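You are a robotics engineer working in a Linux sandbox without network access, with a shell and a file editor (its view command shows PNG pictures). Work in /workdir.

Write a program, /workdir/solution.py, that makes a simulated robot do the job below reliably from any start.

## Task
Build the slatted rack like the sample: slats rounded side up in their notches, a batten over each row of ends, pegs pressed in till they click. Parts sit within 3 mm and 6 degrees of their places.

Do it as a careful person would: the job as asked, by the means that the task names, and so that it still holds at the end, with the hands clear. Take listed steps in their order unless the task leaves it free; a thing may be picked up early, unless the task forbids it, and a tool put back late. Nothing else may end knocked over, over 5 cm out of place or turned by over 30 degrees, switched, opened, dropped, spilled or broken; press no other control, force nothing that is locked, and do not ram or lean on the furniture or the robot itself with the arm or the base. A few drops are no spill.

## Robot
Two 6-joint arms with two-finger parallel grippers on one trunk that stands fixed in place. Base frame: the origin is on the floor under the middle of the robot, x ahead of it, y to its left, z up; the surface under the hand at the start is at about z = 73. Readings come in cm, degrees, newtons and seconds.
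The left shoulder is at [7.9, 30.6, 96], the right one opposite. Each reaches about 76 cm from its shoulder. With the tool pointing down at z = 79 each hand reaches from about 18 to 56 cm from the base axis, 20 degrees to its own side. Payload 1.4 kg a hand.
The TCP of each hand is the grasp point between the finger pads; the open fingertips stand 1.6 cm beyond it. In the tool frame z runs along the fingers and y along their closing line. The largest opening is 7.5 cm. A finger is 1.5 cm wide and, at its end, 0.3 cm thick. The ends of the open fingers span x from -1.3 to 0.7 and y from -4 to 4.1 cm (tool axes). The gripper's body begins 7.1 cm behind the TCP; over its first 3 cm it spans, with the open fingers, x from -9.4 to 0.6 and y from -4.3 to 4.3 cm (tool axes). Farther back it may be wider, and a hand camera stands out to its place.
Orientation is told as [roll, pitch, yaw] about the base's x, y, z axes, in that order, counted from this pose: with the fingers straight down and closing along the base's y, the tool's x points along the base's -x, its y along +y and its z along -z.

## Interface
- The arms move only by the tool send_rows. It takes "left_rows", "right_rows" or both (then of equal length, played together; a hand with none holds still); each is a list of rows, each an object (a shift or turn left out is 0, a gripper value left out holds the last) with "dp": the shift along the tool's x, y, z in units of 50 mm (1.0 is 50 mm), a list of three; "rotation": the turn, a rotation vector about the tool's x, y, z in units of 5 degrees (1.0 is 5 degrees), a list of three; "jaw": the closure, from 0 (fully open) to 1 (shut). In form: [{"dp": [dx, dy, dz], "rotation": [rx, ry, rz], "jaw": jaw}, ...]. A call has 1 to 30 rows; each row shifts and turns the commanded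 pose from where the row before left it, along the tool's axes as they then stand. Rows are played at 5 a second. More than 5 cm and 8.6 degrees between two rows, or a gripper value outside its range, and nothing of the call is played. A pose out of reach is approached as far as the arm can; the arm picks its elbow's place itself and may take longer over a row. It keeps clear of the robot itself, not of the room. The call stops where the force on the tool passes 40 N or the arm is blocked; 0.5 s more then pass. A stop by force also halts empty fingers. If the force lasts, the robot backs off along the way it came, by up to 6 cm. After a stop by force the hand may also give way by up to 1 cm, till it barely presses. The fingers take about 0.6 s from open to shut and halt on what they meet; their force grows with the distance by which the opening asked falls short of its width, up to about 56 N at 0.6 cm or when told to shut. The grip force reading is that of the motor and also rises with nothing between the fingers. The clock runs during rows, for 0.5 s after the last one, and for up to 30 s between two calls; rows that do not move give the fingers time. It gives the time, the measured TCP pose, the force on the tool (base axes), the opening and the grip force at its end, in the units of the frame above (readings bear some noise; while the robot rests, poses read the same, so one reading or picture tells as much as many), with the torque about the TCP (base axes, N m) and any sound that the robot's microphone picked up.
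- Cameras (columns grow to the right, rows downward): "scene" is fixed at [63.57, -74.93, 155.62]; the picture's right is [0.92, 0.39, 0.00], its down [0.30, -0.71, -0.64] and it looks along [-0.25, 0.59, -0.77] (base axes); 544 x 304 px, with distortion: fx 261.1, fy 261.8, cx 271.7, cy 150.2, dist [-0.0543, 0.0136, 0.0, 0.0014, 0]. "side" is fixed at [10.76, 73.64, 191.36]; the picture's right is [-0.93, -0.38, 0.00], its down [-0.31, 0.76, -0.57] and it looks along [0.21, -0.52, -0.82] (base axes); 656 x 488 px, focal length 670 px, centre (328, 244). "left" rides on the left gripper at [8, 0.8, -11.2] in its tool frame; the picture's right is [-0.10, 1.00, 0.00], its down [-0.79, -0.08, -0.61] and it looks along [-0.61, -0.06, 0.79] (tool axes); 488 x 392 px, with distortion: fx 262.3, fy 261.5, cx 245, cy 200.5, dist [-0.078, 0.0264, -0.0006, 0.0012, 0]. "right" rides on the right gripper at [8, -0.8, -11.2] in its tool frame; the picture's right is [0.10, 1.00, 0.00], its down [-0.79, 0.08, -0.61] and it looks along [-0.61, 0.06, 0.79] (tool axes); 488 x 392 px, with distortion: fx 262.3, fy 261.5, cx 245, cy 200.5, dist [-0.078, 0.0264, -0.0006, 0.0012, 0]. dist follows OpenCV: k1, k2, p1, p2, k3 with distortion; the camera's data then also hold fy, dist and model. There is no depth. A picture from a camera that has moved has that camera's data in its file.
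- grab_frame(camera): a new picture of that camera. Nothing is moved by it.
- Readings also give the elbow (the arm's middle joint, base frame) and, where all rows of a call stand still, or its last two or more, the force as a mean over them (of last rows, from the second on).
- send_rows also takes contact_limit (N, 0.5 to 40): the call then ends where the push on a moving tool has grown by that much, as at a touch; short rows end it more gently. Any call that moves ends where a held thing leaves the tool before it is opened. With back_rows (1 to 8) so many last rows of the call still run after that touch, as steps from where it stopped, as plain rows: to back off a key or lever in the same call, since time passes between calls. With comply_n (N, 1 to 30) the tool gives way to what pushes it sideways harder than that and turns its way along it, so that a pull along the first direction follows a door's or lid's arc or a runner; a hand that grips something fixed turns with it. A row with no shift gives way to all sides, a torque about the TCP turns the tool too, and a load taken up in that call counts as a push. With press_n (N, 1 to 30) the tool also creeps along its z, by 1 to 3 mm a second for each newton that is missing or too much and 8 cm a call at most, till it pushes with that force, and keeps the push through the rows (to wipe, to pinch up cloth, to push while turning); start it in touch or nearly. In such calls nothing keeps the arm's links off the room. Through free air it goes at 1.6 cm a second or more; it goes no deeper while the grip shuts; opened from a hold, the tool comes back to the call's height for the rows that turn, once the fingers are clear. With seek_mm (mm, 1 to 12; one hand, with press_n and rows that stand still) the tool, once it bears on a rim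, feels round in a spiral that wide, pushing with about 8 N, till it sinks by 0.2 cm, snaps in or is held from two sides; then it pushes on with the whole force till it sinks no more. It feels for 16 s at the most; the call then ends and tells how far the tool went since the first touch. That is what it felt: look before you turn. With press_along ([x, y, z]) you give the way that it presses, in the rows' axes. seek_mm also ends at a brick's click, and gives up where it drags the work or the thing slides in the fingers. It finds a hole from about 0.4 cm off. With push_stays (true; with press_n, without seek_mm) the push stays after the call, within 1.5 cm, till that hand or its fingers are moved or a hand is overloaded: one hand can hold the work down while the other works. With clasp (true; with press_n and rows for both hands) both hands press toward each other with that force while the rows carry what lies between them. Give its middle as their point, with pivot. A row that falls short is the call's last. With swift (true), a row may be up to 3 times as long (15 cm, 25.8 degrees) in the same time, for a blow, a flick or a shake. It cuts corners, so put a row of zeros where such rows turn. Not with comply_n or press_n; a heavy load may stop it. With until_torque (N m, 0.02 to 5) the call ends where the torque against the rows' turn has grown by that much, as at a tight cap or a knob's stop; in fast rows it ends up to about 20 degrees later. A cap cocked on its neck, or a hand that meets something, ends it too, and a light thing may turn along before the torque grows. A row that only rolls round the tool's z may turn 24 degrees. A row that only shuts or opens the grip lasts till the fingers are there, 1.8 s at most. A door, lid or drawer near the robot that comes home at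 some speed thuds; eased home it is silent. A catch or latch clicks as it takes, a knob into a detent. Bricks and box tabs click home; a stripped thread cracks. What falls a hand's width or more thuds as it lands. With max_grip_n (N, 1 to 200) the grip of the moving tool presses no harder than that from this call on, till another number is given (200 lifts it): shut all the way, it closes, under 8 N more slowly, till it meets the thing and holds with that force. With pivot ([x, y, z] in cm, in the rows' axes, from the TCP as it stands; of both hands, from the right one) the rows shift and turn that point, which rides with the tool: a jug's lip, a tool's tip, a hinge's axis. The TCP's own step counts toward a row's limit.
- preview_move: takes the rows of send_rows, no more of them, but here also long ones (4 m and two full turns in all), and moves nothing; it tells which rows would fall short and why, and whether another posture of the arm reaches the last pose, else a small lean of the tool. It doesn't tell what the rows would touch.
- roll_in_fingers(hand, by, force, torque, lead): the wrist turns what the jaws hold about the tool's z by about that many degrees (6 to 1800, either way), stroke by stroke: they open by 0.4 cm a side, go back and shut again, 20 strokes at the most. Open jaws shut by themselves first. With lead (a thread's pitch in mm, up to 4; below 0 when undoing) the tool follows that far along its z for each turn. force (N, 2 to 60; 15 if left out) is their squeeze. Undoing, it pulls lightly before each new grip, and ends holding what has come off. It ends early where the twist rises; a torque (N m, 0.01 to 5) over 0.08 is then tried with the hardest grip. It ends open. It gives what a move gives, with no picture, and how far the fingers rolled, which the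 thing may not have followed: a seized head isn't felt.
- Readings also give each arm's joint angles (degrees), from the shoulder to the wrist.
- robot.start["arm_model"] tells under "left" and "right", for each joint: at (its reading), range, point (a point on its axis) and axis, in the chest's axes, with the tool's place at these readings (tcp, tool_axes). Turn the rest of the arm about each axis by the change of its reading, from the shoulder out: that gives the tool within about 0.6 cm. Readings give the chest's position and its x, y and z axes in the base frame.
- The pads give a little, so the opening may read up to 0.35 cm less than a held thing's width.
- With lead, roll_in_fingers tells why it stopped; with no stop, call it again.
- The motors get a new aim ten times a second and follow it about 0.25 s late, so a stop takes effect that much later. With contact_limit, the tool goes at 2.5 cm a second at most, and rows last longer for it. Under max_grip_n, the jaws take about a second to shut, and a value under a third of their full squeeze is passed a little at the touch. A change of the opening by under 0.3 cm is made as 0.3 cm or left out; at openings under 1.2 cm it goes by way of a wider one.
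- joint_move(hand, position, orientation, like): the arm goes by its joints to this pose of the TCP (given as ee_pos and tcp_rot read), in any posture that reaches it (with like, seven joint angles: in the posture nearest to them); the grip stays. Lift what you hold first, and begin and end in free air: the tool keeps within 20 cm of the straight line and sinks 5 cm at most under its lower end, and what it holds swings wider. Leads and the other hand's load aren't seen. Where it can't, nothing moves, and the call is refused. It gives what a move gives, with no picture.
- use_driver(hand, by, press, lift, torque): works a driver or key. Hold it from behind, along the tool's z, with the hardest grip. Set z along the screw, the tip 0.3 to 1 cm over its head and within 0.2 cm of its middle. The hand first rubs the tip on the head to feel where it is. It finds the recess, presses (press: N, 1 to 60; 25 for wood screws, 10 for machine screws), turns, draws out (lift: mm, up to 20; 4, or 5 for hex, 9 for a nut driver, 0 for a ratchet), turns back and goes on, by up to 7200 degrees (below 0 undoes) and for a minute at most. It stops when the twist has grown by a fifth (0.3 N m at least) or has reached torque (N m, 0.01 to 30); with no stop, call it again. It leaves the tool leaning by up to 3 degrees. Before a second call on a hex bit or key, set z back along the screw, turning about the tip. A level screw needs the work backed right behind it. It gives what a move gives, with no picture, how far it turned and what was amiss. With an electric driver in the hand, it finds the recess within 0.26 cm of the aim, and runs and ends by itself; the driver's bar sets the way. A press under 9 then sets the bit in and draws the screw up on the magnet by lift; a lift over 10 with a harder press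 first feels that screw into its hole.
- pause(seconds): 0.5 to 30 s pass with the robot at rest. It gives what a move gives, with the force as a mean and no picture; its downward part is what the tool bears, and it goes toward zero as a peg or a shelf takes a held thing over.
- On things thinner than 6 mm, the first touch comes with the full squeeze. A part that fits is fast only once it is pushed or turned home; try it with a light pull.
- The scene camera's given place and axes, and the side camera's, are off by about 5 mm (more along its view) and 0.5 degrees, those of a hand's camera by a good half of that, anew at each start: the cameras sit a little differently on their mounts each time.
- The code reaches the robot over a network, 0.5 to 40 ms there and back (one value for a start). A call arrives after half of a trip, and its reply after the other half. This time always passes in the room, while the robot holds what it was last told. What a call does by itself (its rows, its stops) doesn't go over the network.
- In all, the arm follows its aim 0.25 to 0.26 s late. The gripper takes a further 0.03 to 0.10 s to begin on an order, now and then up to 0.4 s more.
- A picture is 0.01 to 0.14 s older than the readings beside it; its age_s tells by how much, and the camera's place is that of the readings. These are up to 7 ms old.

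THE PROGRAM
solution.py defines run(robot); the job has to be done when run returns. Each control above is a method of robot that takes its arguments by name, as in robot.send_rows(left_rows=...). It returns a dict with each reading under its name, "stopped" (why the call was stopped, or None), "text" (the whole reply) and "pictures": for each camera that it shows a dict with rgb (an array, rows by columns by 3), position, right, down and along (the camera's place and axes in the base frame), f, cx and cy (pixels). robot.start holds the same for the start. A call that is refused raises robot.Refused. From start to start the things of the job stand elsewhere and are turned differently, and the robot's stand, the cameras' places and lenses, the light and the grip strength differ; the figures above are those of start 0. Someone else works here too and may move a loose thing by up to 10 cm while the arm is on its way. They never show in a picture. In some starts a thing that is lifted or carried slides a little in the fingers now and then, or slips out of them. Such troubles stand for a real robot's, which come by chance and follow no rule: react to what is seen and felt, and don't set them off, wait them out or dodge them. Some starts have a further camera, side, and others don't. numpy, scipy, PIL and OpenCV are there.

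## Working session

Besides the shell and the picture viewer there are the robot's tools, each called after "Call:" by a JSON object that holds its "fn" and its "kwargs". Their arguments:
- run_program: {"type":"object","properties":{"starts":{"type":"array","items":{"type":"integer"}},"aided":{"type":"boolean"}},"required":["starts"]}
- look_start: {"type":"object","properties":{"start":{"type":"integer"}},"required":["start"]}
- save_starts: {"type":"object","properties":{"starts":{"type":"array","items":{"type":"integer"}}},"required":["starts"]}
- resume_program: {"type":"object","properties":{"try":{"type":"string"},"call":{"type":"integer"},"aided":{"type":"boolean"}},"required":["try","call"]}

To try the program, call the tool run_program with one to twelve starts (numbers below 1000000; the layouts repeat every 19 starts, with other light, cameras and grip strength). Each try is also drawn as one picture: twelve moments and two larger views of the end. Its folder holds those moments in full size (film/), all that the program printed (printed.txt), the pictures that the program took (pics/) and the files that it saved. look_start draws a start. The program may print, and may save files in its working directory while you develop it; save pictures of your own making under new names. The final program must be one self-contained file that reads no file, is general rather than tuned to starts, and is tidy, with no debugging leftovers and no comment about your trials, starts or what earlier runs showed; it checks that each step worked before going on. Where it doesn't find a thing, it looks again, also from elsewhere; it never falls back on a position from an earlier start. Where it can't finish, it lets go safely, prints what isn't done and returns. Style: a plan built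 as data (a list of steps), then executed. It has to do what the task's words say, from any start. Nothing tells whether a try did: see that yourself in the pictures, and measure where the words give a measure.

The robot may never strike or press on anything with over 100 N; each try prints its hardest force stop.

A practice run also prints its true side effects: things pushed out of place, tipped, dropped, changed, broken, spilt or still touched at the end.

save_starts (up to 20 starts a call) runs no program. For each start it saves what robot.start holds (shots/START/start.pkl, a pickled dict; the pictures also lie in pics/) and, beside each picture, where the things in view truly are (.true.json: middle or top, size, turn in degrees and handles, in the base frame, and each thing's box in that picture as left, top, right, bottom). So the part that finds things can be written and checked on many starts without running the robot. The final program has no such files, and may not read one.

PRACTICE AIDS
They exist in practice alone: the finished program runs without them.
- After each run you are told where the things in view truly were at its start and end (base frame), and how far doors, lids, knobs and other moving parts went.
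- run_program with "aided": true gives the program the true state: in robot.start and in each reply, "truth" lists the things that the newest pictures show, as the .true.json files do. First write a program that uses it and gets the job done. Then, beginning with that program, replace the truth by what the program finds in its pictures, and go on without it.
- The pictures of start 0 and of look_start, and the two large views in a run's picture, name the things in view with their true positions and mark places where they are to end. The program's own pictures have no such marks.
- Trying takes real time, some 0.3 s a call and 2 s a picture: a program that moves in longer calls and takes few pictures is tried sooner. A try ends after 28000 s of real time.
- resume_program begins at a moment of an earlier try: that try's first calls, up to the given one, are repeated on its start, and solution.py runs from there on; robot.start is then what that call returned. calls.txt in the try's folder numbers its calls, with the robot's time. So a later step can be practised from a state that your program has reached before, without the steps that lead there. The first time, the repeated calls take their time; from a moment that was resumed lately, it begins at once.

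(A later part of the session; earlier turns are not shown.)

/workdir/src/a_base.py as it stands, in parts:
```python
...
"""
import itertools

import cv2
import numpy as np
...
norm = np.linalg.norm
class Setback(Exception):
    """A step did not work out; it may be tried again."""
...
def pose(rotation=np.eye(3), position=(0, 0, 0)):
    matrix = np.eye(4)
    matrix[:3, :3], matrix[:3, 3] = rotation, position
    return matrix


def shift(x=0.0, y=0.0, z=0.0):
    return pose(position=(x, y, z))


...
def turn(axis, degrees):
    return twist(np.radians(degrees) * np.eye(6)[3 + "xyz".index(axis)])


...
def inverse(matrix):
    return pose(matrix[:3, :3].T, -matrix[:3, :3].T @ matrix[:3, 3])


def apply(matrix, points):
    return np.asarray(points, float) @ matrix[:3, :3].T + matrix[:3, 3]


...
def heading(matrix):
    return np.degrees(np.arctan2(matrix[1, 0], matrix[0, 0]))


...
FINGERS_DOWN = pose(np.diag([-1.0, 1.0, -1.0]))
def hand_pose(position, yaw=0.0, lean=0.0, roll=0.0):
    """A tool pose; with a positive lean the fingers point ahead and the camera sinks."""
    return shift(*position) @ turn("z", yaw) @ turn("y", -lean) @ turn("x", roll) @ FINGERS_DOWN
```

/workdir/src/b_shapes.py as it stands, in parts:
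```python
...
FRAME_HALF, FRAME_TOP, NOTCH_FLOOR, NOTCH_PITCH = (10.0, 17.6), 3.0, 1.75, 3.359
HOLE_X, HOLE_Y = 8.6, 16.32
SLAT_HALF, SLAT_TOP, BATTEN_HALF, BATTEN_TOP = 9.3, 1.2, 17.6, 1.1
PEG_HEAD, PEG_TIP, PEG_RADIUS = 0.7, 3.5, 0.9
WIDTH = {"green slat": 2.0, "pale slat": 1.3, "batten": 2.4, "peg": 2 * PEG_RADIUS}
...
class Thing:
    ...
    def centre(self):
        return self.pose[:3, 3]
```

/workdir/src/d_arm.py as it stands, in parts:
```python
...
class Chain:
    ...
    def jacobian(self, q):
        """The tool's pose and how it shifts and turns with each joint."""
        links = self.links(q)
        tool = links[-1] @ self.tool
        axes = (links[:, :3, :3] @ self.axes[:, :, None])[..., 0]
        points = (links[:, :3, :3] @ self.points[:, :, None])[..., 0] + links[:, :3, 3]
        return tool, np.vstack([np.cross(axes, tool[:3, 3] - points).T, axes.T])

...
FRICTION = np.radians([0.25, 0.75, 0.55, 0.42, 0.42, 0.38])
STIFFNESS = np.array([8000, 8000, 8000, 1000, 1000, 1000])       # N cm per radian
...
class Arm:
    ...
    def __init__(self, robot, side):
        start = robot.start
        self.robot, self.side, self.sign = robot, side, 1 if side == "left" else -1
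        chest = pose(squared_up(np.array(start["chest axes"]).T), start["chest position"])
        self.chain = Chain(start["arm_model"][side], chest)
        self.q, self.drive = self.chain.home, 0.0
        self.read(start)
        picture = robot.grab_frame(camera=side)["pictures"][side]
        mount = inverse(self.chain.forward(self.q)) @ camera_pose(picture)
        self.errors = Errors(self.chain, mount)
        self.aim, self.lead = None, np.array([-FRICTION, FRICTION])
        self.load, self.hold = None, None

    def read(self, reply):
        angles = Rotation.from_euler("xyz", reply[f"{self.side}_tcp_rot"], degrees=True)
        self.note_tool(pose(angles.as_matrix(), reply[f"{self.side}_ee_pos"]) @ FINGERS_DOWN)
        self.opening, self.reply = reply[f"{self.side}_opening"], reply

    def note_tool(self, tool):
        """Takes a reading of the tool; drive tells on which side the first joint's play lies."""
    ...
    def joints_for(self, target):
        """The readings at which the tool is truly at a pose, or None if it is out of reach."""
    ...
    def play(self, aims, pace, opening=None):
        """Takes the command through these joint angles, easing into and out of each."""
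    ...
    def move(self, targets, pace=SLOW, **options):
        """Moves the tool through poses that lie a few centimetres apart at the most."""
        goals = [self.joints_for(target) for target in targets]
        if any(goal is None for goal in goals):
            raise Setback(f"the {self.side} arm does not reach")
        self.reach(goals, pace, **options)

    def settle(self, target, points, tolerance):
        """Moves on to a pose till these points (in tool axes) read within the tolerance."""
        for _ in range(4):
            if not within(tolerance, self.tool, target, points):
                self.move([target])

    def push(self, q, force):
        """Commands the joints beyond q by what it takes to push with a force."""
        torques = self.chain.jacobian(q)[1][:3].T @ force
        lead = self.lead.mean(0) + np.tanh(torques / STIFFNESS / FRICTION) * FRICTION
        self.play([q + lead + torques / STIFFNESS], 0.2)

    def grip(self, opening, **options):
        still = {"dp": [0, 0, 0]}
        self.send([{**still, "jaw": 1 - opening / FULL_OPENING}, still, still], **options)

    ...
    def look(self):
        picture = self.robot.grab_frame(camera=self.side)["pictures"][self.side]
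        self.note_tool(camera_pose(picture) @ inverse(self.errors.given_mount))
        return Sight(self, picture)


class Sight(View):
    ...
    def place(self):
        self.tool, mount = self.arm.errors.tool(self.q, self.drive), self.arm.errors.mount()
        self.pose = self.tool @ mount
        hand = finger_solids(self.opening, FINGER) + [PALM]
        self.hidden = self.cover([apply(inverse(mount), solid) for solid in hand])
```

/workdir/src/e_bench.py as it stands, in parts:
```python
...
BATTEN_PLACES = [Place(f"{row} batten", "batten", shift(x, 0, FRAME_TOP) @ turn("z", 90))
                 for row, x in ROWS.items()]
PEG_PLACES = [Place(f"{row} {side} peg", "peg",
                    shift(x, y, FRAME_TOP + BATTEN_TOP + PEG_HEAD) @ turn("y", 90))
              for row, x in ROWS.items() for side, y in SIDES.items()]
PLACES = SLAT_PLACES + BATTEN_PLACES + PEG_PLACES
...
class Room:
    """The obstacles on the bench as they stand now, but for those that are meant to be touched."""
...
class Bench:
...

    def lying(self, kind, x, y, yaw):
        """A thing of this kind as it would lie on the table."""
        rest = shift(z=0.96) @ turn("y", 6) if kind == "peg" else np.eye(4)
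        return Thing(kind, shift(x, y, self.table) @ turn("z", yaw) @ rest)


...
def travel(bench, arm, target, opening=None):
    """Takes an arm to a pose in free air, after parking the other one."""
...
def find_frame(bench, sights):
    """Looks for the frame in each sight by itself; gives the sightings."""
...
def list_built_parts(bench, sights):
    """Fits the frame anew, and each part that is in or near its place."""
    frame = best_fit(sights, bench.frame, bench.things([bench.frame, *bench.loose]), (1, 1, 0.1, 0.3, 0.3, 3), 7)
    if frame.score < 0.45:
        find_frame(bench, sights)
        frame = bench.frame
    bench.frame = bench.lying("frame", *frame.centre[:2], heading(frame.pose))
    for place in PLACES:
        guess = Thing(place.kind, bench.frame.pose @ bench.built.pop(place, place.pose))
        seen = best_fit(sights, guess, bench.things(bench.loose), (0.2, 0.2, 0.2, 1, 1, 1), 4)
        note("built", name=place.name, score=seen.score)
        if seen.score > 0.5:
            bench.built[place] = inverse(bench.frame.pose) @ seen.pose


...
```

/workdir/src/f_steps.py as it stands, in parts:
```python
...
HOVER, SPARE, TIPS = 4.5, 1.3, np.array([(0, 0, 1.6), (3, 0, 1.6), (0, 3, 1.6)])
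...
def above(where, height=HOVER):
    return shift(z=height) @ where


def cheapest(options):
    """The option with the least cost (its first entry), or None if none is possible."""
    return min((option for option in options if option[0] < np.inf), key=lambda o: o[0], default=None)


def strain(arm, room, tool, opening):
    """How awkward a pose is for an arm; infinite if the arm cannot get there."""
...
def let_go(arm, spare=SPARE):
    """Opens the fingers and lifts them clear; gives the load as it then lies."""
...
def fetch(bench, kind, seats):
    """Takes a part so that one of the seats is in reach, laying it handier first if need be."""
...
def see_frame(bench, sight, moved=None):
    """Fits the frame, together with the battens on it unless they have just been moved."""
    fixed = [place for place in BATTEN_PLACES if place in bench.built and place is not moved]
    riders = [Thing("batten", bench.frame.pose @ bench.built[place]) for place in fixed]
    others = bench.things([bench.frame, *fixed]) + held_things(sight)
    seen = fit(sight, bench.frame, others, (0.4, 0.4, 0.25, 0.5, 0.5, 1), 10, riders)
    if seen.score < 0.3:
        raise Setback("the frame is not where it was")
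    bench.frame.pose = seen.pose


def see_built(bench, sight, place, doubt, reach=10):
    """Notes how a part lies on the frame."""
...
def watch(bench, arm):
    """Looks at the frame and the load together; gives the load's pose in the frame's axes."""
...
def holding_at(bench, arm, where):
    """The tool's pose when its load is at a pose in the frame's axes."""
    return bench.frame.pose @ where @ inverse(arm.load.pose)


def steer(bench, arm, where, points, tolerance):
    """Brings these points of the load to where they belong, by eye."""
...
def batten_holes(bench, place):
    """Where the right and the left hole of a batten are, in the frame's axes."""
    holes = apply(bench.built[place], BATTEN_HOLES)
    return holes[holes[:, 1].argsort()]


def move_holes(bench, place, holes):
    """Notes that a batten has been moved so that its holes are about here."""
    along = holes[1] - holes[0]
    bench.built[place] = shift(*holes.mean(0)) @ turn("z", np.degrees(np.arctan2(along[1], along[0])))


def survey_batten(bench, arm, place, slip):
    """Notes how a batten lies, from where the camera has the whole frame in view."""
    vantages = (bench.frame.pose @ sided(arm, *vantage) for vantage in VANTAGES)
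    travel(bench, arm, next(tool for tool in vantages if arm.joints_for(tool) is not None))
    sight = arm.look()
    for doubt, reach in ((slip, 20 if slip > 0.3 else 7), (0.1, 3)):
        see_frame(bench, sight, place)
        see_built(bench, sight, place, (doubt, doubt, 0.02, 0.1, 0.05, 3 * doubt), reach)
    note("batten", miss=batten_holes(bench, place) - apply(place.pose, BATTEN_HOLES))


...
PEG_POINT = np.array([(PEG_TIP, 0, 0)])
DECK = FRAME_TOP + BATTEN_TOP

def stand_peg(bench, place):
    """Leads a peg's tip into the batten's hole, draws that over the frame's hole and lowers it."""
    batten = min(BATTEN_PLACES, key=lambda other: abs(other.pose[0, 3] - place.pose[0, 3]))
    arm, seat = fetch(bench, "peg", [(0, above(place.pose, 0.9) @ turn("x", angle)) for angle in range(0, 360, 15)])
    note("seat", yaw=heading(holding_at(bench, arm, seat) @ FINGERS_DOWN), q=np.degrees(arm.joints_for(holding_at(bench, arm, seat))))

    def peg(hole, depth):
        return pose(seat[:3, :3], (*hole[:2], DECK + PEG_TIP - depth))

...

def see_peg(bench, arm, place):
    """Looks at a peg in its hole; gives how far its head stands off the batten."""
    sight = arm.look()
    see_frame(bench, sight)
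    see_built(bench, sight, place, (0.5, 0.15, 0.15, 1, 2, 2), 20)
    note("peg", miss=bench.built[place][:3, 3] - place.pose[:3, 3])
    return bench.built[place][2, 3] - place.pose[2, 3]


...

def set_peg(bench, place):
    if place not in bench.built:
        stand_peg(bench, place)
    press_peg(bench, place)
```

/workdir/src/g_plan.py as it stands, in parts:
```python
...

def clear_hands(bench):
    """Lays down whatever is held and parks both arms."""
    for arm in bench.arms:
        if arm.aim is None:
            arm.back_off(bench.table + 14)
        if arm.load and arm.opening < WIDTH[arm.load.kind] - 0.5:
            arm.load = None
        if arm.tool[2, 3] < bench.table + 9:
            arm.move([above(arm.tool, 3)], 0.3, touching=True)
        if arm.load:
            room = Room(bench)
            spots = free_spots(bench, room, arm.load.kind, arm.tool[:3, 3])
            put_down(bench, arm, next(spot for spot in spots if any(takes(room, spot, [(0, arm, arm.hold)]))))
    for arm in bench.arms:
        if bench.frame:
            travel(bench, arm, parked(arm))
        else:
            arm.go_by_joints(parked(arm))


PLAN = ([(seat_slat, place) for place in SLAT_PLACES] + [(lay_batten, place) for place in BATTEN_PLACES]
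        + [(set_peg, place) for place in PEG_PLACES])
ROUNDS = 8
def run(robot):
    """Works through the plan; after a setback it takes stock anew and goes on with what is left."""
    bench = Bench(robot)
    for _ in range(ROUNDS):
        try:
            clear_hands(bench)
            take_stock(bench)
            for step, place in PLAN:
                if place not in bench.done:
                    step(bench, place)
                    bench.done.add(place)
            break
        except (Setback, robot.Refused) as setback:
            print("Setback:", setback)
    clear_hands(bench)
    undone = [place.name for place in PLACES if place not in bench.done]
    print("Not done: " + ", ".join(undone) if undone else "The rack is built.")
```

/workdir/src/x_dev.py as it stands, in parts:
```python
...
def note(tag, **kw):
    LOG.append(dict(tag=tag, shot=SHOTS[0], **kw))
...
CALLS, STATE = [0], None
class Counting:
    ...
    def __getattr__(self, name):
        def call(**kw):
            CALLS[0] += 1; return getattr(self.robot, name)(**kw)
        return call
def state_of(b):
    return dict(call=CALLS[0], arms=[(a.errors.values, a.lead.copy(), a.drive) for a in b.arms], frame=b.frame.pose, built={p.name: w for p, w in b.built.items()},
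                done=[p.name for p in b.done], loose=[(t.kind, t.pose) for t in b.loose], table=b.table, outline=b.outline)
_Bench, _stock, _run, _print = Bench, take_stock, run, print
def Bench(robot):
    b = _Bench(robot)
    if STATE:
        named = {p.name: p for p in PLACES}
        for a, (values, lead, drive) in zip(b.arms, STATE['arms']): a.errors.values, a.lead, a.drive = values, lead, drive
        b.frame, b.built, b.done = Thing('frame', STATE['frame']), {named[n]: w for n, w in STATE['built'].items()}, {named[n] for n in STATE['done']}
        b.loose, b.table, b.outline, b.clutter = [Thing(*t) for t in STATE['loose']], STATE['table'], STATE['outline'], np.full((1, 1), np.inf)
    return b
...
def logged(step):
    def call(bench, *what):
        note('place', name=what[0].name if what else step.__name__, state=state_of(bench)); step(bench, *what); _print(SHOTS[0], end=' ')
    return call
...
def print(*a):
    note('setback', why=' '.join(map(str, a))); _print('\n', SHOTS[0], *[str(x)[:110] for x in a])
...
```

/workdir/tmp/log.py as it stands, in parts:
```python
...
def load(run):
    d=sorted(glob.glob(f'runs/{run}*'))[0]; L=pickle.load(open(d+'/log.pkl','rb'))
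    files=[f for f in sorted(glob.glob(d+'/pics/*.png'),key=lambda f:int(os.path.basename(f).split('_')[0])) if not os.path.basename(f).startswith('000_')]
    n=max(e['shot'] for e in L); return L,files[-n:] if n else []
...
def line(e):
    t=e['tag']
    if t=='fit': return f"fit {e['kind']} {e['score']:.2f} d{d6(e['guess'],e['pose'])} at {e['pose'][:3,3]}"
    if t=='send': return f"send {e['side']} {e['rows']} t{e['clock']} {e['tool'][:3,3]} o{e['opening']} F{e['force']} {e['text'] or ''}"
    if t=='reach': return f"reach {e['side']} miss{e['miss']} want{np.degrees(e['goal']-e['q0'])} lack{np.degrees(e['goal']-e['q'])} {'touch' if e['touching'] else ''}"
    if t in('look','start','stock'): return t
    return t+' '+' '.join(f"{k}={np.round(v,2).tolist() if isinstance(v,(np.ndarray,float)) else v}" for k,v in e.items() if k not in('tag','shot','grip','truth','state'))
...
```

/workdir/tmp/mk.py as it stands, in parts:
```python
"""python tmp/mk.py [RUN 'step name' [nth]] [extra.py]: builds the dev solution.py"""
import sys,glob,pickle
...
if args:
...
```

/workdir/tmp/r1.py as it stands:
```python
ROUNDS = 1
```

View /workdir/tmp/a.png

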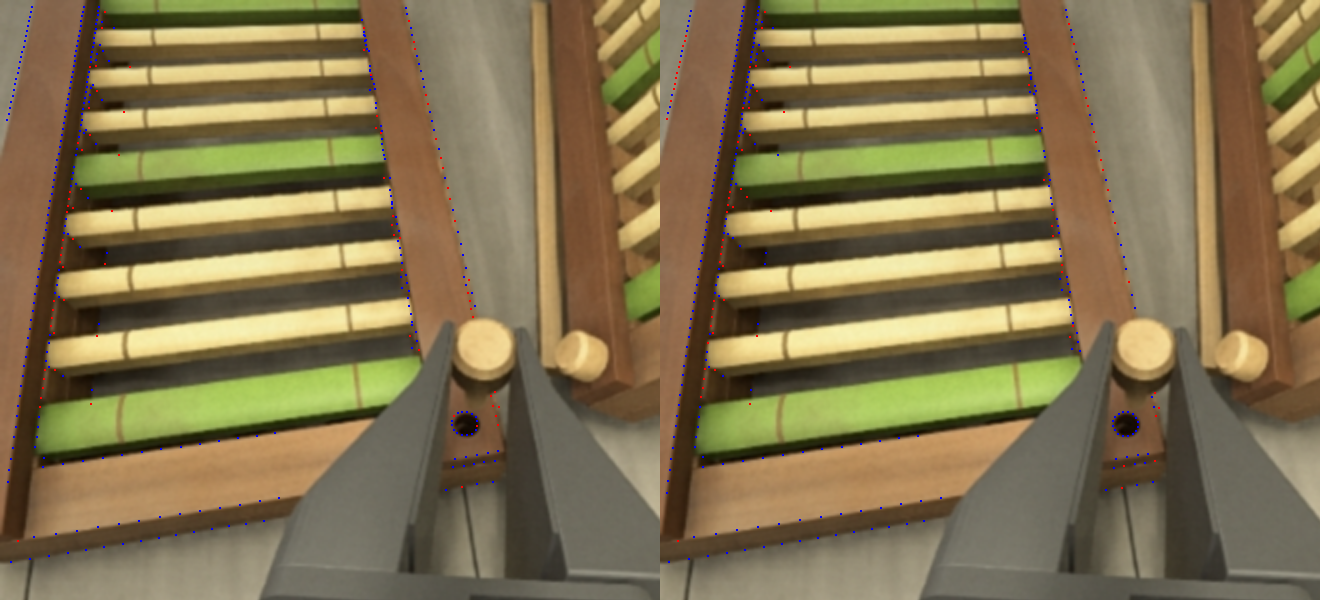

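```bash
cd /workdir && python - <<'E'
s=open('src/f_steps.py').read()
s=s.replace("(0.4, 0.4, 0.25, 0.5, 0.5, 1), 10, riders)","(0.5, 0.5, 0.4, 1.2, 1.2, 1.2), 10, riders)")
s=s.replace('''    vantages = (bench.frame.pose''','''    bench.level_frame()
    vantages = (bench.frame.pose''')
a=s.index('def stand_peg'); b=s.index('def see_peg')
s=s[:a]+'''FEELING = [(0, 0), (0, 0)] + [(0.25 * np.cos(angle), 0.25 * np.sin(angle)) for angle in np.arange(6) * 2.4]


def stand_peg(bench, place):
    """Leads a peg's tip into the batten's hole, feels for the frame's hole with it and lets go."""
    if place in bench.built:
        return
    batten = min(BATTEN_PLACES, key=lambda other: abs(other.pose[0, 3] - place.pose[0, 3]))
    arm, seat = fetch(bench, "peg", [(0, above(place.pose, 0.9) @ turn("x", angle)) for angle in range(0, 360, 15)])
    note("seat", yaw=heading(holding_at(bench, arm, seat) @ FINGERS_DOWN), q=np.degrees(arm.joints_for(holding_at(bench, arm, seat))))
    socket = place.pose[:2, 3]

    def peg(spot, depth):
        return pose(seat[:3, :3], (*spot, DECK + PEG_TIP - depth))

    def depth_read():
        tip = apply(inverse(bench.frame.pose) @ arm.tool @ arm.load.pose, PEG_POINT)[0]
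        note("tip", at=tip - (*socket, DECK))
        return DECK - tip[2]

    def sinks(spot, depth, forces):
        arm.move([holding_at(bench, arm, peg(spot, depth))], touching=True)
        for force in forces:
            if depth_read() < depth + 0.1:
                arm.push(arm.q, (0, 0, -force))
        return depth_read() > depth - 0.1

    def feel_for_socket():
        for offset in FEELING:
            arm.settle(holding_at(bench, arm, peg(socket + offset, 0.7)), apply(arm.load.pose, PEG_POINT), (0.15, 0.15, 0.25))
            depth_read()
            if sinks(socket + offset, 1.6, (1.5, 3)):
                return True
            arm.move([holding_at(bench, arm, peg(socket + offset, 0.6))], touching=True)

    for _ in range(4):
        survey_batten(bench, arm, batten, 0.4)
        hole = batten_holes(bench, batten)[int(socket[1] > 0), :2]
        travel(bench, arm, holding_at(bench, arm, peg(hole, -2.5)))
        steer(bench, arm, peg(hole, -0.4), PEG_POINT, (0.15, 0.15, 0.25))
        if sinks(hole, 0.6, (0.7, 1.4)) and feel_for_socket():
            break
        arm.move([above(arm.tool, 1), above(arm.tool, 2.5)], touching=True)
    else:
        raise Setback("the peg does not go into its hole")
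    arm.move([arm.tool], touching=True)
    holes = batten_holes(bench, batten)
    holes[int(socket[1] > 0), :2] = socket
    move_holes(bench, batten, holes)
    bench.built[place] = peg(socket, depth_read())
    let_go(arm)
    see_peg(bench, arm, place)


'''+s[b:]
a=s.index('def set_peg'); s=s[:a].rstrip()+'\n\n\n'
open('src/f_steps.py','w').write(s)

s=open('src/e_bench.py').read()
s=s.replace('''    def lying(self, kind''','''    def level_frame(self):
        """Forgets the tilt that the frame seemed to have from the last hand pose."""
        self.frame.pose = self.lying("frame", *self.frame.centre[:2], heading(self.frame.pose)).pose

    def lying(self, kind''')
s=s.replace('''    if frame.score < 0.45:
        find_frame(bench, sights)
        frame = bench.frame
    bench.frame = bench.lying("frame", *frame.centre[:2], heading(frame.pose))
''','''    bench.frame = frame
    if frame.score < 0.45:
        find_frame(bench, sights)
    bench.level_frame()
''')
open('src/e_bench.py','w').write(s)

s=open('src/g_plan.py').read()
s=s.replace("        + [(set_peg, place) for place in PEG_PLACES])","        + [(step, place) for step in (stand_peg, press_peg) for place in PEG_PLACES])")
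s=s.replace('''                if place not in bench.done:
                    step(bench, place)
                    bench.done.add(place)
''','''                if (step, place) not in bench.done:
                    step(bench, place)
                    bench.done.add((step, place))
                    bench.level_frame()
''').replace("undone = [place.name for place in PLACES if place not in bench.done]","undone = [f\"{step.__name__} ({place.name})\" for step, place in PLAN if (step, place) not in bench.done]")
open('src/g_plan.py','w').write(s)
s=open('src/x_dev.py').read()
s=s.replace("done=[p.name for p in b.done]","done=[(f.__name__, p.name) for f, p in b.done]").replace("{named[n] for n in STATE['done']}","{(f, p) for f, p in PLAN if (f.__name__, p.name) in STATE['done'] or p.name in STATE['done']}")
s=s.replace("name=what[0].name if what else step.__name__,","name=step.__name__ + ' ' + what[0].name,").replace("    return call\nPLAN","    call.__name__ = step.__name__; return call\nPLAN")
open('src/x_dev.py','w').write(s)
E
python tmp/mk.py 016 "far right peg" tmp/r1.py
```

```text
resume 016_start0 call 355
```

Call:
{"fn": "resume_program", "kwargs": {"try": "016_start0", "call": 355, "aided": true}}

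```text
start 0: the program ran to its end; ended at 1062 s after 260 calls; force stops 0; side effects: none; picture: runs/018_start0/film.png
truly, at the start (base frame, cm): notched rack frame middle [50.8, -6.6, 74.5], turned -88.0 degrees; wide green slat middle [51.6, 21.9, 73.6], turned -88.0 degrees; narrow pale slat middle [45.5, 35.6, 73.6], turned -96.0 degrees; narrow pale slat middle [33.8, 22.1, 73.6], turned -41.0 degrees; narrow pale slat middle [54.7, 30.7, 73.6], turned -87.0 degrees; wide green slat middle [60.2, -40.8, 73.6], turned 99.0 degrees; narrow pale slat middle [52.8, 15.2, 73.6], turned -84.0 degrees; narrow pale slat middle [47.3, -27.0, 73.6], turned -89.0 degrees; narrow pale slat middle [57.1, -31.0, 73.6], turned -92.0 degrees; wide green slat middle [46.0, -50.6, 73.6], turned 100.0 degrees; dark batten middle [31.0, -5.0, 73.5], turned -90.0 degrees; dark batten middle [35.4, -5.4, 73.5], turned -89.0 degrees; wooden peg middle [44.2, -43.2, 73.9], turned -57.0 degrees; wooden peg middle [26.2, -9.4, 73.9], turned 102.0 degrees; wooden peg middle [25.9, -20.8, 73.7], turned 167.0 degrees; wooden peg middle [41.1, -35.1, 73.7], turned 52.0 degrees
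truly, at the end (base frame, cm): notched rack frame middle [50.3, -6.8, 74.5], turned -89.0 degrees; wide green slat middle [50.2, 6.6, 75.4], turned -89.0 degrees; narrow pale slat middle [50.2, 3.3, 75.4], turned -89.0 degrees; narrow pale slat middle [50.2, -3.4, 75.4], turned -89.0 degrees; narrow pale slat middle [50.2, -0.1, 75.4], turned -89.0 degrees; wide green slat middle [50.3, -6.8, 75.4], turned 90.0 degrees; narrow pale slat middle [50.3, -10.1, 75.4], turned -89.0 degrees; narrow pale slat middle [50.3, -13.4, 75.4], turned -90.0 degrees; narrow pale slat middle [50.4, -16.8, 75.4], turned -89.0 degrees; wide green slat middle [50.3, -20.1, 75.4], turned 90.0 degrees; dark batten middle [41.8, -6.9, 76.6], turned -89.0 degrees; dark batten middle [59.5, -6.8, 76.6], turned -90.0 degrees; wooden peg middle [58.1, -30.0, 73.7], turned 9.0 degrees; wooden peg middle [26.2, -9.4, 73.9], turned 102.0 degrees; wooden peg middle [25.9, -20.8, 73.7], turned 167.0 degrees; wooden peg middle [41.1, -35.1, 73.7], turned 52.0 degrees
[stock 8: 4+11] 
 25 Setback: the peg does not go into its hole

 25 Not done: stand_peg (far right peg), stand_peg (far left peg), stand_peg (near right peg), stand_peg (near lef
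```

```bash
cd /workdir && python tmp/log.py 018 list 8 17 fetch relay seat steer tip batten setback | cut -c1-100 | awk '{printf "%s; ", $0} END {print ""}' | sed 's/tip at=//g' | cut -c1-3500
```

```text
8 fetch side=right cost=7.0 along=0 lean=30; 11 seat yaw=-102.99 q=[-10.43, 76.84, 53.11, 46.3, 29.83, 92.2]; 12 batten miss=[[-0.17, 0.07, -0.01], [-0.2, 0.07, -0.04]]; 13 steer miss=[[-0.08, 0.16, 1.68]]; 14 steer miss=[[-0.06, -0.11, 0.0]]; 14 [-0.29, 0.11, -0.65]; 14 [-0.33, 0.03, -0.86]; 14 [-0.33, 0.03, -0.86]; 14 [-0.02, 0.12, -0.85]; 14 [0.0, -0.03, -1.07]; 14 [-0.03, -0.03, -1.09]; 14 [-0.09, 0.0, -1.2]; 14 [-0.14, 0.01, -0.71]; 14 [-0.27, 0.1, -1.18]; 14 [-0.24, 0.05, -1.35]; 14 [-0.23, 0.05, -1.46]; 14 [-0.08, 0.12, -0.99]; 14 [0.05, 0.04, -1.08]; 14 [0.02, 0.08, -1.13]; 14 [-0.02, 0.06, -1.19]; 14 [-0.26, 0.22, -0.62]; 14 [0.14, 0.07, -1.0]; 14 [0.14, 0.06, -1.04]; 14 [0.1, 0.08, -1.15]; 14 [0.06, -0.22, -0.76]; 14 [0.19, -0.25, -1.17]; 14 [0.21, -0.27, -1.13]; 14 [0.18, -0.22, -1.22]; 14 [0.06, 0.16, -0.88]; 14 [0.08, 0.18, -1.03]; 14 [0.05, 0.15, -1.12]; 14 [0.01, 0.12, -1.22]; 14 [-0.14, 0.06, -0.7]; 14 [-0.09, -0.01, -1.22]; 14 [-0.08, 0.02, -1.23]; 14 [-0.08, -0.03, -1.32]; 14 [-0.13, -0.12, -1.15]; 14 [-0.04, -0.1, -1.21]; 14 [-0.07, -0.1, -1.21]; 14 [-0.1, -0.06, -1.31]; 15 batten miss=[[0.0, 0.01, -0.0], [-0.06, 0.01, -0.03]]; 16 steer miss=[[0.15, 0.25, 2.34]]; 17 steer miss=[[-0.04, -0.05, 0.03]]; 17 [0.19, 0.02, -0.32]; 17 [0.28, -0.05, -0.24]; 17 [0.17, -0.21, -0.65]; 17 [0.1, -0.04, -0.63]; 17 [0.25, -0.02, -1.15]; 17 [0.25, -0.03, -1.16]; 17 [0.22, -0.04, -1.24]; 17 [0.1, -0.07, -0.64]; 17 [0.34, 0.0, -0.91]; 17 [0.3, -0.03, -1.1]; 17 [0.26, -0.03, -1.23]; 17 [0.24, -0.05, -0.52]; 17 [0.29, 0.08, -1.12]; 17 [0.27, 0.04, -1.14]; 17 [0.25, 0.04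, -1.22]; 17 [-0.17, 0.15, -0.74]; 17 [-0.12, 0.12, -1.15]; 17 [-0.13, 0.09, -1.16]; 17 [-0.15, 0.12, -1.25]; 17 [0.02, -0.16, -0.6]; 17 [-0.06, -0.19, -1.3]; 17 [-0.08, -0.15, -1.33]; 17 [-0.13, -0.14, -1.41]; 17 [-0.04, 0.04, -1.15]; 17 [0.12, 0.15, -1.28]; 17 [0.07, 0.11, -1.35]; 17 [0.04, 0.12, -1.41]; 17 [0.22, -0.01, 0.99]; 17 [0.45, -0.01, -0.04]; 17 [0.44, -0.0, 0.03]; 17 [0.41, 0.01, -0.05]; 17 [0.34, 0.01, -0.08]; 17 [0.35, 0.01, -0.15]; 17 [0.36, 0.13, -0.03]; 17 [0.31, 0.13, -0.12]; 
```

```bash
cd /workdir && cat > tmp/e1.py <<'E'
ROUNDS = 1
def probe(bench, place):
    batten = BATTEN_PLACES[1]
    arm, seat = fetch(bench, "peg", [(0, above(place.pose, 0.9) @ turn("x", angle)) for angle in range(0, 360, 15)])
    note("seat", yaw=heading(holding_at(bench, arm, seat) @ FINGERS_DOWN), q=np.degrees(arm.joints_for(holding_at(bench, arm, seat))))
    socket = place.pose[:2, 3]
    peg = lambda spot, depth: pose(seat[:3, :3], (*spot, DECK + PEG_TIP - depth))
    def tip(f): note("tip", f=f, at=apply(inverse(bench.frame.pose) @ arm.tool @ arm.load.pose, PEG_POINT)[0] - (*socket, DECK), F=arm.reply[arm.side + '_ft_force'], text=[l for l in arm.reply['text'].split('\n') if not l.startswith(('left', 'right', 'chest', 'clock'))])
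    survey_batten(bench, arm, batten, 0.4)
    travel(bench, arm, holding_at(bench, arm, peg(socket, -2.5)))
    steer(bench, arm, peg(socket, -0.4), PEG_POINT, (0.12, 0.12, 0.25))
    for d in (0.6, 1.1, 1.5):
        arm.move([holding_at(bench, arm, peg(socket, d))], touching=True); tip(0)
    for f in (1, 2, 3, 4, 6, 8, 10, 12, 14, 16, 18, 20, 23, 26):
        arm.push(arm.q, (0, 0, -f)); tip(f)
        if f in (3, 10, 18): note('seen', at=apply(watch(bench, arm), PEG_POINT)[0] - (*socket, DECK))
        if 'click' in arm.reply['text']: break
    for f in np.linspace(f, 0, 4)[1:]: arm.push(arm.q, (0, 0, -f)); tip(-f)
    note('seen', at=apply(watch(bench, arm), PEG_POINT)[0] - (*socket, DECK))
    bench.built[place] = inverse(bench.frame.pose) @ let_go(arm).pose
    see_peg(bench, arm, place)
PLAN = PLAN[:11] + [(logged(probe), PEG_PLACES[2])]
E
python tmp/mk.py 016 "far right peg" tmp/e1.py
```

```text
resume 016_start0 call 355
```

Call:
{"fn": "resume_program", "kwargs": {"try": "016_start0", "call": 355, "aided": true}}

```text
start 0: the program ran to its end; ended at 702 s after 73 calls; force stops 1, the hardest at 46 N; side effects: sl batten0 is still touched; sl peg0 is still touched; picture: runs/019_start0/film.png
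truly, at the start (base frame, cm): notched rack frame middle [50.8, -6.6, 74.5], turned -88.0 degrees; wide green slat middle [51.6, 21.9, 73.6], turned -88.0 degrees; narrow pale slat middle [45.5, 35.6, 73.6], turned -96.0 degrees; narrow pale slat middle [33.8, 22.1, 73.6], turned -41.0 degrees; narrow pale slat middle [54.7, 30.7, 73.6], turned -87.0 degrees; wide green slat middle [60.2, -40.8, 73.6], turned 99.0 degrees; narrow pale slat middle [52.8, 15.2, 73.6], turned -84.0 degrees; narrow pale slat middle [47.3, -27.0, 73.6], turned -89.0 degrees; narrow pale slat middle [57.1, -31.0, 73.6], turned -92.0 degrees; wide green slat middle [46.0, -50.6, 73.6], turned 100.0 degrees; dark batten middle [31.0, -5.0, 73.5], turned -90.0 degrees; dark batten middle [35.4, -5.4, 73.5], turned -89.0 degrees; wooden peg middle [44.2, -43.2, 73.9], turned -57.0 degrees; wooden peg middle [26.2, -9.4, 73.9], turned 102.0 degrees; wooden peg middle [25.9, -20.8, 73.7], turned 167.0 degrees; wooden peg middle [41.1, -35.1, 73.7], turned 52.0 degrees
truly, at the end (base frame, cm): notched rack frame middle [46.7, -8.8, 74.5], turned -102.0 degrees; wide green slat middle [49.5, 4.3, 75.4], turned -102.0 degrees; narrow pale slat middle [48.8, 1.0, 75.4], turned -102.0 degrees; narrow pale slat middle [47.4, -5.5, 75.4], turned -102.0 degrees; narrow pale slat middle [48.1, -2.3, 75.4], turned -102.0 degrees; wide green slat middle [46.7, -8.8, 75.4], turned 78.0 degrees; narrow pale slat middle [46.1, -12.1, 75.4], turned -102.0 degrees; narrow pale slat middle [45.4, -15.4, 75.4], turned -102.0 degrees; narrow pale slat middle [44.7, -18.7, 75.4], turned -102.0 degrees; wide green slat middle [44.1, -21.9, 75.4], turned 78.0 degrees; dark batten middle [38.7, -7.1, 76.6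], turned -103.0 degrees; dark batten middle [54.9, -10.4, 76.6], turned -101.0 degrees; wooden peg middle [35.0, -23.0, 76.4], turned 42.0 degrees; wooden peg middle [26.2, -9.4, 73.9], turned 102.0 degrees; wooden peg middle [25.9, -20.8, 73.7], turned 167.0 degrees; wooden peg middle [41.1, -35.1, 73.7], turned 52.0 degrees
[stock 8: 4+11] 
 19 Setback: the frame is not where it was
   self.reach(goals, pace, **options)
    ~~~~~~~~~~^^^^^^^^^^^^^^^^^^^^^^^^
  File "solution.py", line 1557, in reach
    q0 = self.q; _reach(self, goals, pace, opening, touching)
                 ~~~~~~^^^^^^^^^^^^^^^^^^^^^^^^^^^^^^^^^^^^^^
  File "solution.py", line 651, in reach
    self.play(aims, pace, opening)
    ~~~~~~~~~^^^^^^^^^^^^^^^^^^^^^
  File "solution.py", line 636, in play
    self.send(rows[i:i + 30])
    ~~~~~~~~~^^^^^^^^^^^^^^^^
  File "solution.py", line 1552, in send
    try: _send(self, rows, **options)
         ~~~~~^^^^^^^^^^^^^^^^^^^^^^^
  File "solution.py", line 619, in send
    raise Setback(f"{self.side} arm stopped: {self.reply['stopped'] or 'out of reach'}")
<run_path>.Setback: right arm stopped: stopped in row 8 (right hand): the force on the tool passed its limit at 46 N (the readings are from after the stop); the commanded pose is now the measured one
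```

```bash
cd /workdir && python tmp/log.py 019 list 8 40 fetch relay seat steer tip batten setback seen peg | cut -c1-170
```

```text
8 fetch side=right cost=7.73 along=0 lean=30
11 seat yaw=137.22 q=[39.04, 44.73, 130.65, -9.71, 150.35, -109.31]
12 batten miss=[[0.1, -0.03, -0.08], [0.06, -0.03, 0.09]]
13 steer miss=[[-0.09, 0.26, 1.98]]
14 steer miss=[[-0.07, 0.15, 0.01]]
15 steer miss=[[0.02, 0.01, -0.07]]
15 tip f=0 at=[0.06, -0.05, -0.49] F=[0.3, 0.3, 1.5] text=[]
15 tip f=0 at=[0.02, -0.06, -0.97] F=[-1.0, -0.6, 1.1] text=[]
15 tip f=0 at=[0.03, -0.11, -1.08] F=[-1.5, 0.7, 3.8] text=[]
15 tip f=1 at=[0.03, -0.13, -1.07] F=[-1.2, 0.7, 1.6] text=[]
15 tip f=2 at=[0.02, -0.15, -1.1] F=[0.3, 0.4, 2.0] text=[]
15 tip f=3 at=[0.01, -0.14, -1.14] F=[0.3, 0.2, 4.1] text=[]
16 seen at=[-0.04, 0.05, -1.06]
16 tip f=4 at=[-0.03, 0.07, -1.14] F=[1.6, -0.8, 3.6] text=[]
16 tip f=6 at=[-0.1, 0.21, -1.74] F=[2.7, -1.7, 4.2] text=[]
16 tip f=8 at=[-0.1, 0.21, -1.94] F=[1.3, 0.9, 6.1] text=[]
16 tip f=10 at=[-0.12, 0.2, -2.07] F=[1.5, -0.7, 9.4] text=[]
17 seen at=[-0.07, 0.07, -1.86]
17 tip f=12 at=[-0.08, 0.0, -1.97] F=[0.2, 0.1, 12.9] text=[]
17 tip f=14 at=[-0.21, 0.1, -2.68] F=[3.0, 0.1, 10.2] text=[]
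17 tip f=16 at=[-0.25, 0.11, -2.8] F=[0.6, -0.8, 16.7] text=[]
17 tip f=18 at=[-0.36, 0.01, -2.9] F=[-0.8, 0.3, 18.7] text=[]
18 seen at=[-0.1, 0.12, -2.66]
18 tip f=20 at=[0.03, 0.19, -2.67] F=[-0.7, -2.2, 21.0] text=[]
18 tip f=23 at=[-0.07, 0.11, -2.75] F=[0.0, -0.4, 23.8] text=[]
18 tip f=26 at=[-0.15, 0.07, -2.9] F=[0.3, -0.1, 26.2] text=[]
18 tip f=-17.33 at=[0.03, 0.11, -2.65] F=[-0.5, 0.1, 20.1] text=[]
18 tip f=-8.67 at=[0.29, 0.15, -2.4] F=[0.2, 0.2, 12.3] text=[]
18 tip f=-0.0 at=[0.39, 0.01, -2.14] F=[0.1, 0.3, 1.9] text=[]
19 setback why=Setback: the frame is not where it was
```

```bash
cd /workdir && python - <<'E'
exec(open('/workdir/tmp/log.py').read().split("if __name__")[0])
L,files=load('019')
print([k for k in L[0]['start'].keys()]); print(L[0]['start']['text'][:900])
for e in L:
    if e['tag']=='send' and e['shot']>=18: print(e['shot'],line(e)[:200])
    if e['tag'] in('look','send') and e['shot']>=17 and e.get('truth'):
        s=[(t['name'][-5:],t['centre'],t['yaw'],t['tilt']) for t in e['truth'] if 'frame' in t['name'] or ('peg' in t['name'] and t['centre'][2]>75)]
        if s!=globals().get('old'): print('   ',s)
        old=s
E
python tmp/log.py 019 show 15 17 18 19 k=1 cols=4
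```

```text
['stopped', 'text', 'clock', 'left_ee_pos', 'left_tcp_rot', 'left_ft_force', 'left_torque', 'left_opening', 'left_finger_force', 'left_joint angles', 'left_elbow', 'right_ee_pos', 'right_tcp_rot', 'right_ft_force', 'right_torque', 'right_opening', 'right_finger_force', 'right_joint angles', 'right_elbow', 'chest position', 'chest axes', 'taken', 'truth', 'pictures', 'arm_model']
taken
    [('frame', [50.7, -6.6, 74.5], -88.0, 0), ('n peg', [42.7, -23.2, 77.4], 119.0, 0)]
    [('frame', [50.7, -6.6, 74.5], -88.0, 0), ('n peg', [42.7, -23.2, 77.3], 119.0, 0)]
    [('frame', [50.7, -6.6, 74.5], -88.0, 0), ('n peg', [42.7, -23.2, 76.6], 119.0, 0)]
    [('frame', [50.7, -6.6, 74.5], -88.0, 0), ('n peg', [42.7, -23.2, 76.5], 119.0, 1)]
18 send right 2 t678.2 [ 41.95 -22.41  78.58] o1.63 F[-0.7, -2.2, 21.0] 
18 send right 2 t679.1 [ 41.87 -22.49  78.5 ] o1.63 F[0.0, -0.4, 23.8] 
18 send right 4 t680.4 [ 41.79 -22.55  78.35] o1.63 F[0.3, -0.1, 26.2] 
18 send right 9 t682.7 [ 41.91 -22.52  78.59] o1.63 F[-0.5, 0.1, 20.1] 
18 send right 10 t685.2 [ 42.1  -22.49  78.83] o1.63 F[0.2, 0.2, 12.3] 
    [('frame', [50.7, -6.6, 74.5], -88.0, 0), ('n peg', [42.7, -23.3, 76.5], 119.0, 2)]
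18 send right 12 t688.1 [ 42.16 -22.61  79.07] o1.63 F[0.1, 0.3, 1.9] 
    [('frame', [50.7, -6.6, 74.5], -88.0, 0), ('n peg', [42.7, -23.3, 76.5], 120.0, 2)]
19 send right 5 t689.8 [ 41.87 -22.37  80.52] o1.63 F[1.1, 0.4, -5.4] 
    [('frame', [50.5, -6.5, 75.2], -89.0, 3), ('n peg', [42.3, -22.9, 77.8], 120.0, 3)]
19 send right 30 t696.7 [ 35.24 -25.73  79.12] o1.73 F[-4.0, 0.1, 12.2] ['heard: snap']
    [('frame', [46.7, -10.5, 74.5], -98.0, 0), ('n peg', [35.8, -25.5, 76.4], 71.0, 6)]
19 send right 16 t700.4 [ 34.51 -23.47  79.06] o1.62 F[-1.1, 0.1, -2.6] 
    [('frame', [46.7, -8.8, 74.5], -102.0, 0), ('n peg', [35.0, -23.1, 76.4], 44.0, 2)]
19 send right 8 t702.4 [ 34.46 -23.31  78.92] o1.63 F[-0.9, -0.2, 0.5] ['stops so far: 1, the hardest at 46 N', 'stopped in row 8 (right hand): the force on the tool passed its limit at 46 N (the reading
    [('frame', [46.7, -8.8, 74.5], -102.0, 0), ('n peg', [35.0, -23.0, 76.4], 42.0, 2)]
```

View /workdir/tmp/a.png

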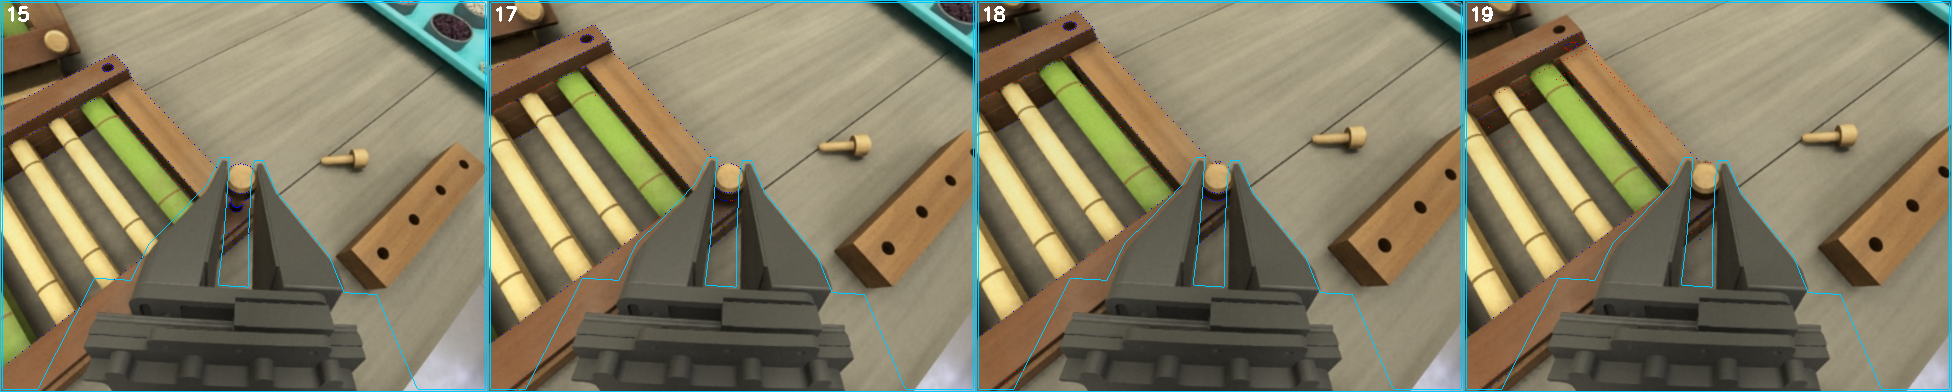

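```bash
cd /workdir && python - <<'E'
s=open('src/f_steps.py').read()
a=s.index('FEELING = '); 
s=s[:a]+'''FEELING = [(0, 0), (0, 0)] + [(0.25 * np.cos(angle), 0.25 * np.sin(angle)) for angle in np.arange(5) * 2.5]
ENTERED, GIVE = BATTEN_TOP + 0.45, 0.033          # depth of a tip that is in the frame; cm per newton


def bear_down(arm, forces, enough):
    """Pushes straight down with these forces in turn till it is enough, and eases off again."""
    for force in forces:
        arm.push(force)
        if enough(force):
            break
    for share in (0.5, 0):
        arm.push(share * force)


def tip_depth(bench, arm):
    """How far below the top of the battens the tip of a held peg is."""
    tip = apply(inverse(bench.frame.pose) @ arm.tool @ arm.load.pose, PEG_POINT)[0]
    note("tip", at=np.r_[abs(tip[:2]) - (HOLE_X, HOLE_Y), tip[2] - DECK], F=arm.reply[arm.side + "_ft_force"])
    return DECK - tip[2]


def stand_peg(bench, place):
    """Leads a peg's tip into the batten's hole, feels for the frame's hole with it and lets go."""
    if place in bench.built:
        return
    batten = min(BATTEN_PLACES, key=lambda other: abs(other.pose[0, 3] - place.pose[0, 3]))
    arm, seat = fetch(bench, "peg", [(0, above(place.pose, 0.7) @ turn("x", angle)) for angle in range(0, 360, 15)])
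    note("seat", yaw=heading(holding_at(bench, arm, seat) @ FINGERS_DOWN), q=np.degrees(arm.joints_for(holding_at(bench, arm, seat))))
    socket, end = place.pose[:2, 3], int(place.pose[1, 3] > 0)

    def peg(spot, depth):
        return pose(seat[:3, :3], (*spot, DECK + PEG_TIP - depth))

    def sinks(spot, depth, forces):
        arm.move([holding_at(bench, arm, peg(spot, depth))], touching=True)
        if tip_depth(bench, arm) < depth - 0.2:
            bear_down(arm, forces, lambda force: tip_depth(bench, arm) - GIVE * force > depth)
        return tip_depth(bench, arm) > depth - 0.2

    def finds_socket():
        for number, offset in enumerate(FEELING):
            arm.move([holding_at(bench, arm, peg(socket + offset, 0.7))], touching=True)
            arm.settle(holding_at(bench, arm, peg(socket + offset, 0.7)), apply(arm.load.pose, PEG_POINT), (0.15, 0.15, 0.3))
            arm.move([holding_at(bench, arm, peg(socket + offset, 1.4))], touching=True)
            bear_down(arm, range(2, 15 + 2 * number, 2), lambda force: tip_depth(bench, arm) - GIVE * force > ENTERED + 0.1)
            if tip_depth(bench, arm) > ENTERED:
                return True

    for _ in range(3):
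        survey_batten(bench, arm, batten, 0.4)
        hole = batten_holes(bench, batten)[end, :2]
        travel(bench, arm, holding_at(bench, arm, peg(hole, -2.5)))
        steer(bench, arm, peg(hole, -0.4), PEG_POINT, (0.15, 0.15, 0.25))
        if sinks(hole, 0.6, (0.7, 1.4, 2)) and finds_socket():
            break
        arm.move([above(arm.tool, 1), above(arm.tool, 2.5)], touching=True)
    else:
        raise Setback("the peg does not go into its hole")
    holes = batten_holes(bench, batten)
    holes[end, :2] = socket
    move_holes(bench, batten, holes)
    bench.built[place] = peg(socket, tip_depth(bench, arm))
    let_go(arm)
    see_peg(bench, arm, place)


def see_peg(bench, arm, place):
    """Looks at a peg in its hole; gives how far its head stands off the batten."""
    sight = arm.look()
    see_frame(bench, sight)
    see_built(bench, sight, place, (0.4, 0.1, 0.1, 1, 2, 2), 14)
    note("peg", miss=bench.built[place][:3, 3] - place.pose[:3, 3])
    return bench.built[place][2, 3] - place.pose[2, 3]


def press_peg(bench, place):
    """Presses on a peg's head with shut fingers, harder and harder till it clicks."""
    room = Room(bench, [place])

    def pressing(yaw, lean):
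        head = apply(bench.built[place], (-PEG_HEAD, 0, 0))
        return bench.frame.pose @ hand_pose(head, yaw, lean) @ shift(-0.45, 0, -1.6)

    best = cheapest((strain(arm, room, above(pressing(yaw, lean), -0.8), 0) + abs(lean - 10) / 5 + abs(yaw) / 60, arm, yaw, lean)
                    for arm in bench.arms for yaw in range(-45, 46, 15) for lean in (10, 16, 22, 28, 35, 42))
    if not best:
        raise Setback(f"the {place.name} is out of reach")
    _, arm, yaw, lean = best
    note("press", side=arm.side, cost=best[0], yaw=yaw, lean=lean)
    travel(bench, arm, above(pressing(yaw, lean), 2.5), 0)
    see_peg(bench, arm, place)
    arm.settle(above(pressing(yaw, lean), 0.4), TIPS[:1], (0.15, 0.15, 0.3))
    arm.move([above(pressing(yaw, lean), -0.3)], touching=True)
    arm.clicked = False

    def enough(force):
        note("pushed", force=force, at=apply(inverse(bench.frame.pose) @ arm.tool, (0.45, 0, 1.6)) - place.pose[:3, 3], F=arm.reply[arm.side + "_ft_force"], c=arm.clicked)
        return arm.clicked

    bear_down(arm, range(3, 34, 3), enough)
    arm.move([above(arm.tool, 1), above(pressing(yaw, lean), 2.5)], 0.3, touching=True)
    if see_peg(bench, arm, place) > 0.3 or not arm.clicked:
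        raise Setback(f"the {place.name} did not click")


'''
open('src/f_steps.py','w').write(s)
s=open('src/d_arm.py').read()
s=s.replace('''    def push(self, q, force):
        """Commands the joints beyond q by what it takes to push with a force."""
        torques = self.chain.jacobian(q)[1][:3].T @ force
        lead = self.lead.mean(0) + np.tanh(torques / STIFFNESS / FRICTION) * FRICTION
        self.play([q + lead + torques / STIFFNESS], 0.2)
''','''    def push(self, force):
        """Commands the soft joints beyond their readings by what it takes to push straight down."""
        bend = -force * self.chain.jacobian(self.q)[1][2] / STIFFNESS
        self.play([self.q + self.lead.mean(0) + np.tanh(bend / FRICTION) * FRICTION + bend], 0.2)
''').replace('''        self.q, self.drive = self.chain.home, 0.0
''','''        self.q, self.drive, self.clicked = self.chain.home, 0.0, False
''').replace('''reply[f"{self.side}_opening"], reply
''','''reply[f"{self.side}_opening"], reply
        self.clicked |= bool(re.search("heard:.*(snap|click)", reply["text"]))
''')
open('src/d_arm.py','w').write(s)
s=open('src/a_base.py').read(); s=s.replace('import itertools\n','import itertools\nimport re\n'); open('src/a_base.py','w').write(s)
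s=open('src/g_plan.py').read()
s=s.replace('''        if arm.aim is None:
''','''        if arm.load and arm.load.kind == "peg" and is_stuck(bench, arm):
            arm.load = None
            arm.grip(WIDTH["peg"] + SPARE)
        if arm.aim is None:
''').replace('''def clear_hands''','''def is_stuck(bench, arm):
    """Whether a held peg may be in one of the frame's holes."""
    tip = abs(apply(inverse(bench.frame.pose) @ arm.tool @ arm.load.pose, PEG_POINT)[0])
    return norm(tip[:2] - (HOLE_X, HOLE_Y)) < 1.5 and tip[2] < FRAME_TOP - 0.2


def clear_hands''')
open('src/g_plan.py','w').write(s)
E
python tmp/mk.py 016 "far right peg" tmp/r1.py
```

```text
resume 016_start0 call 355
```

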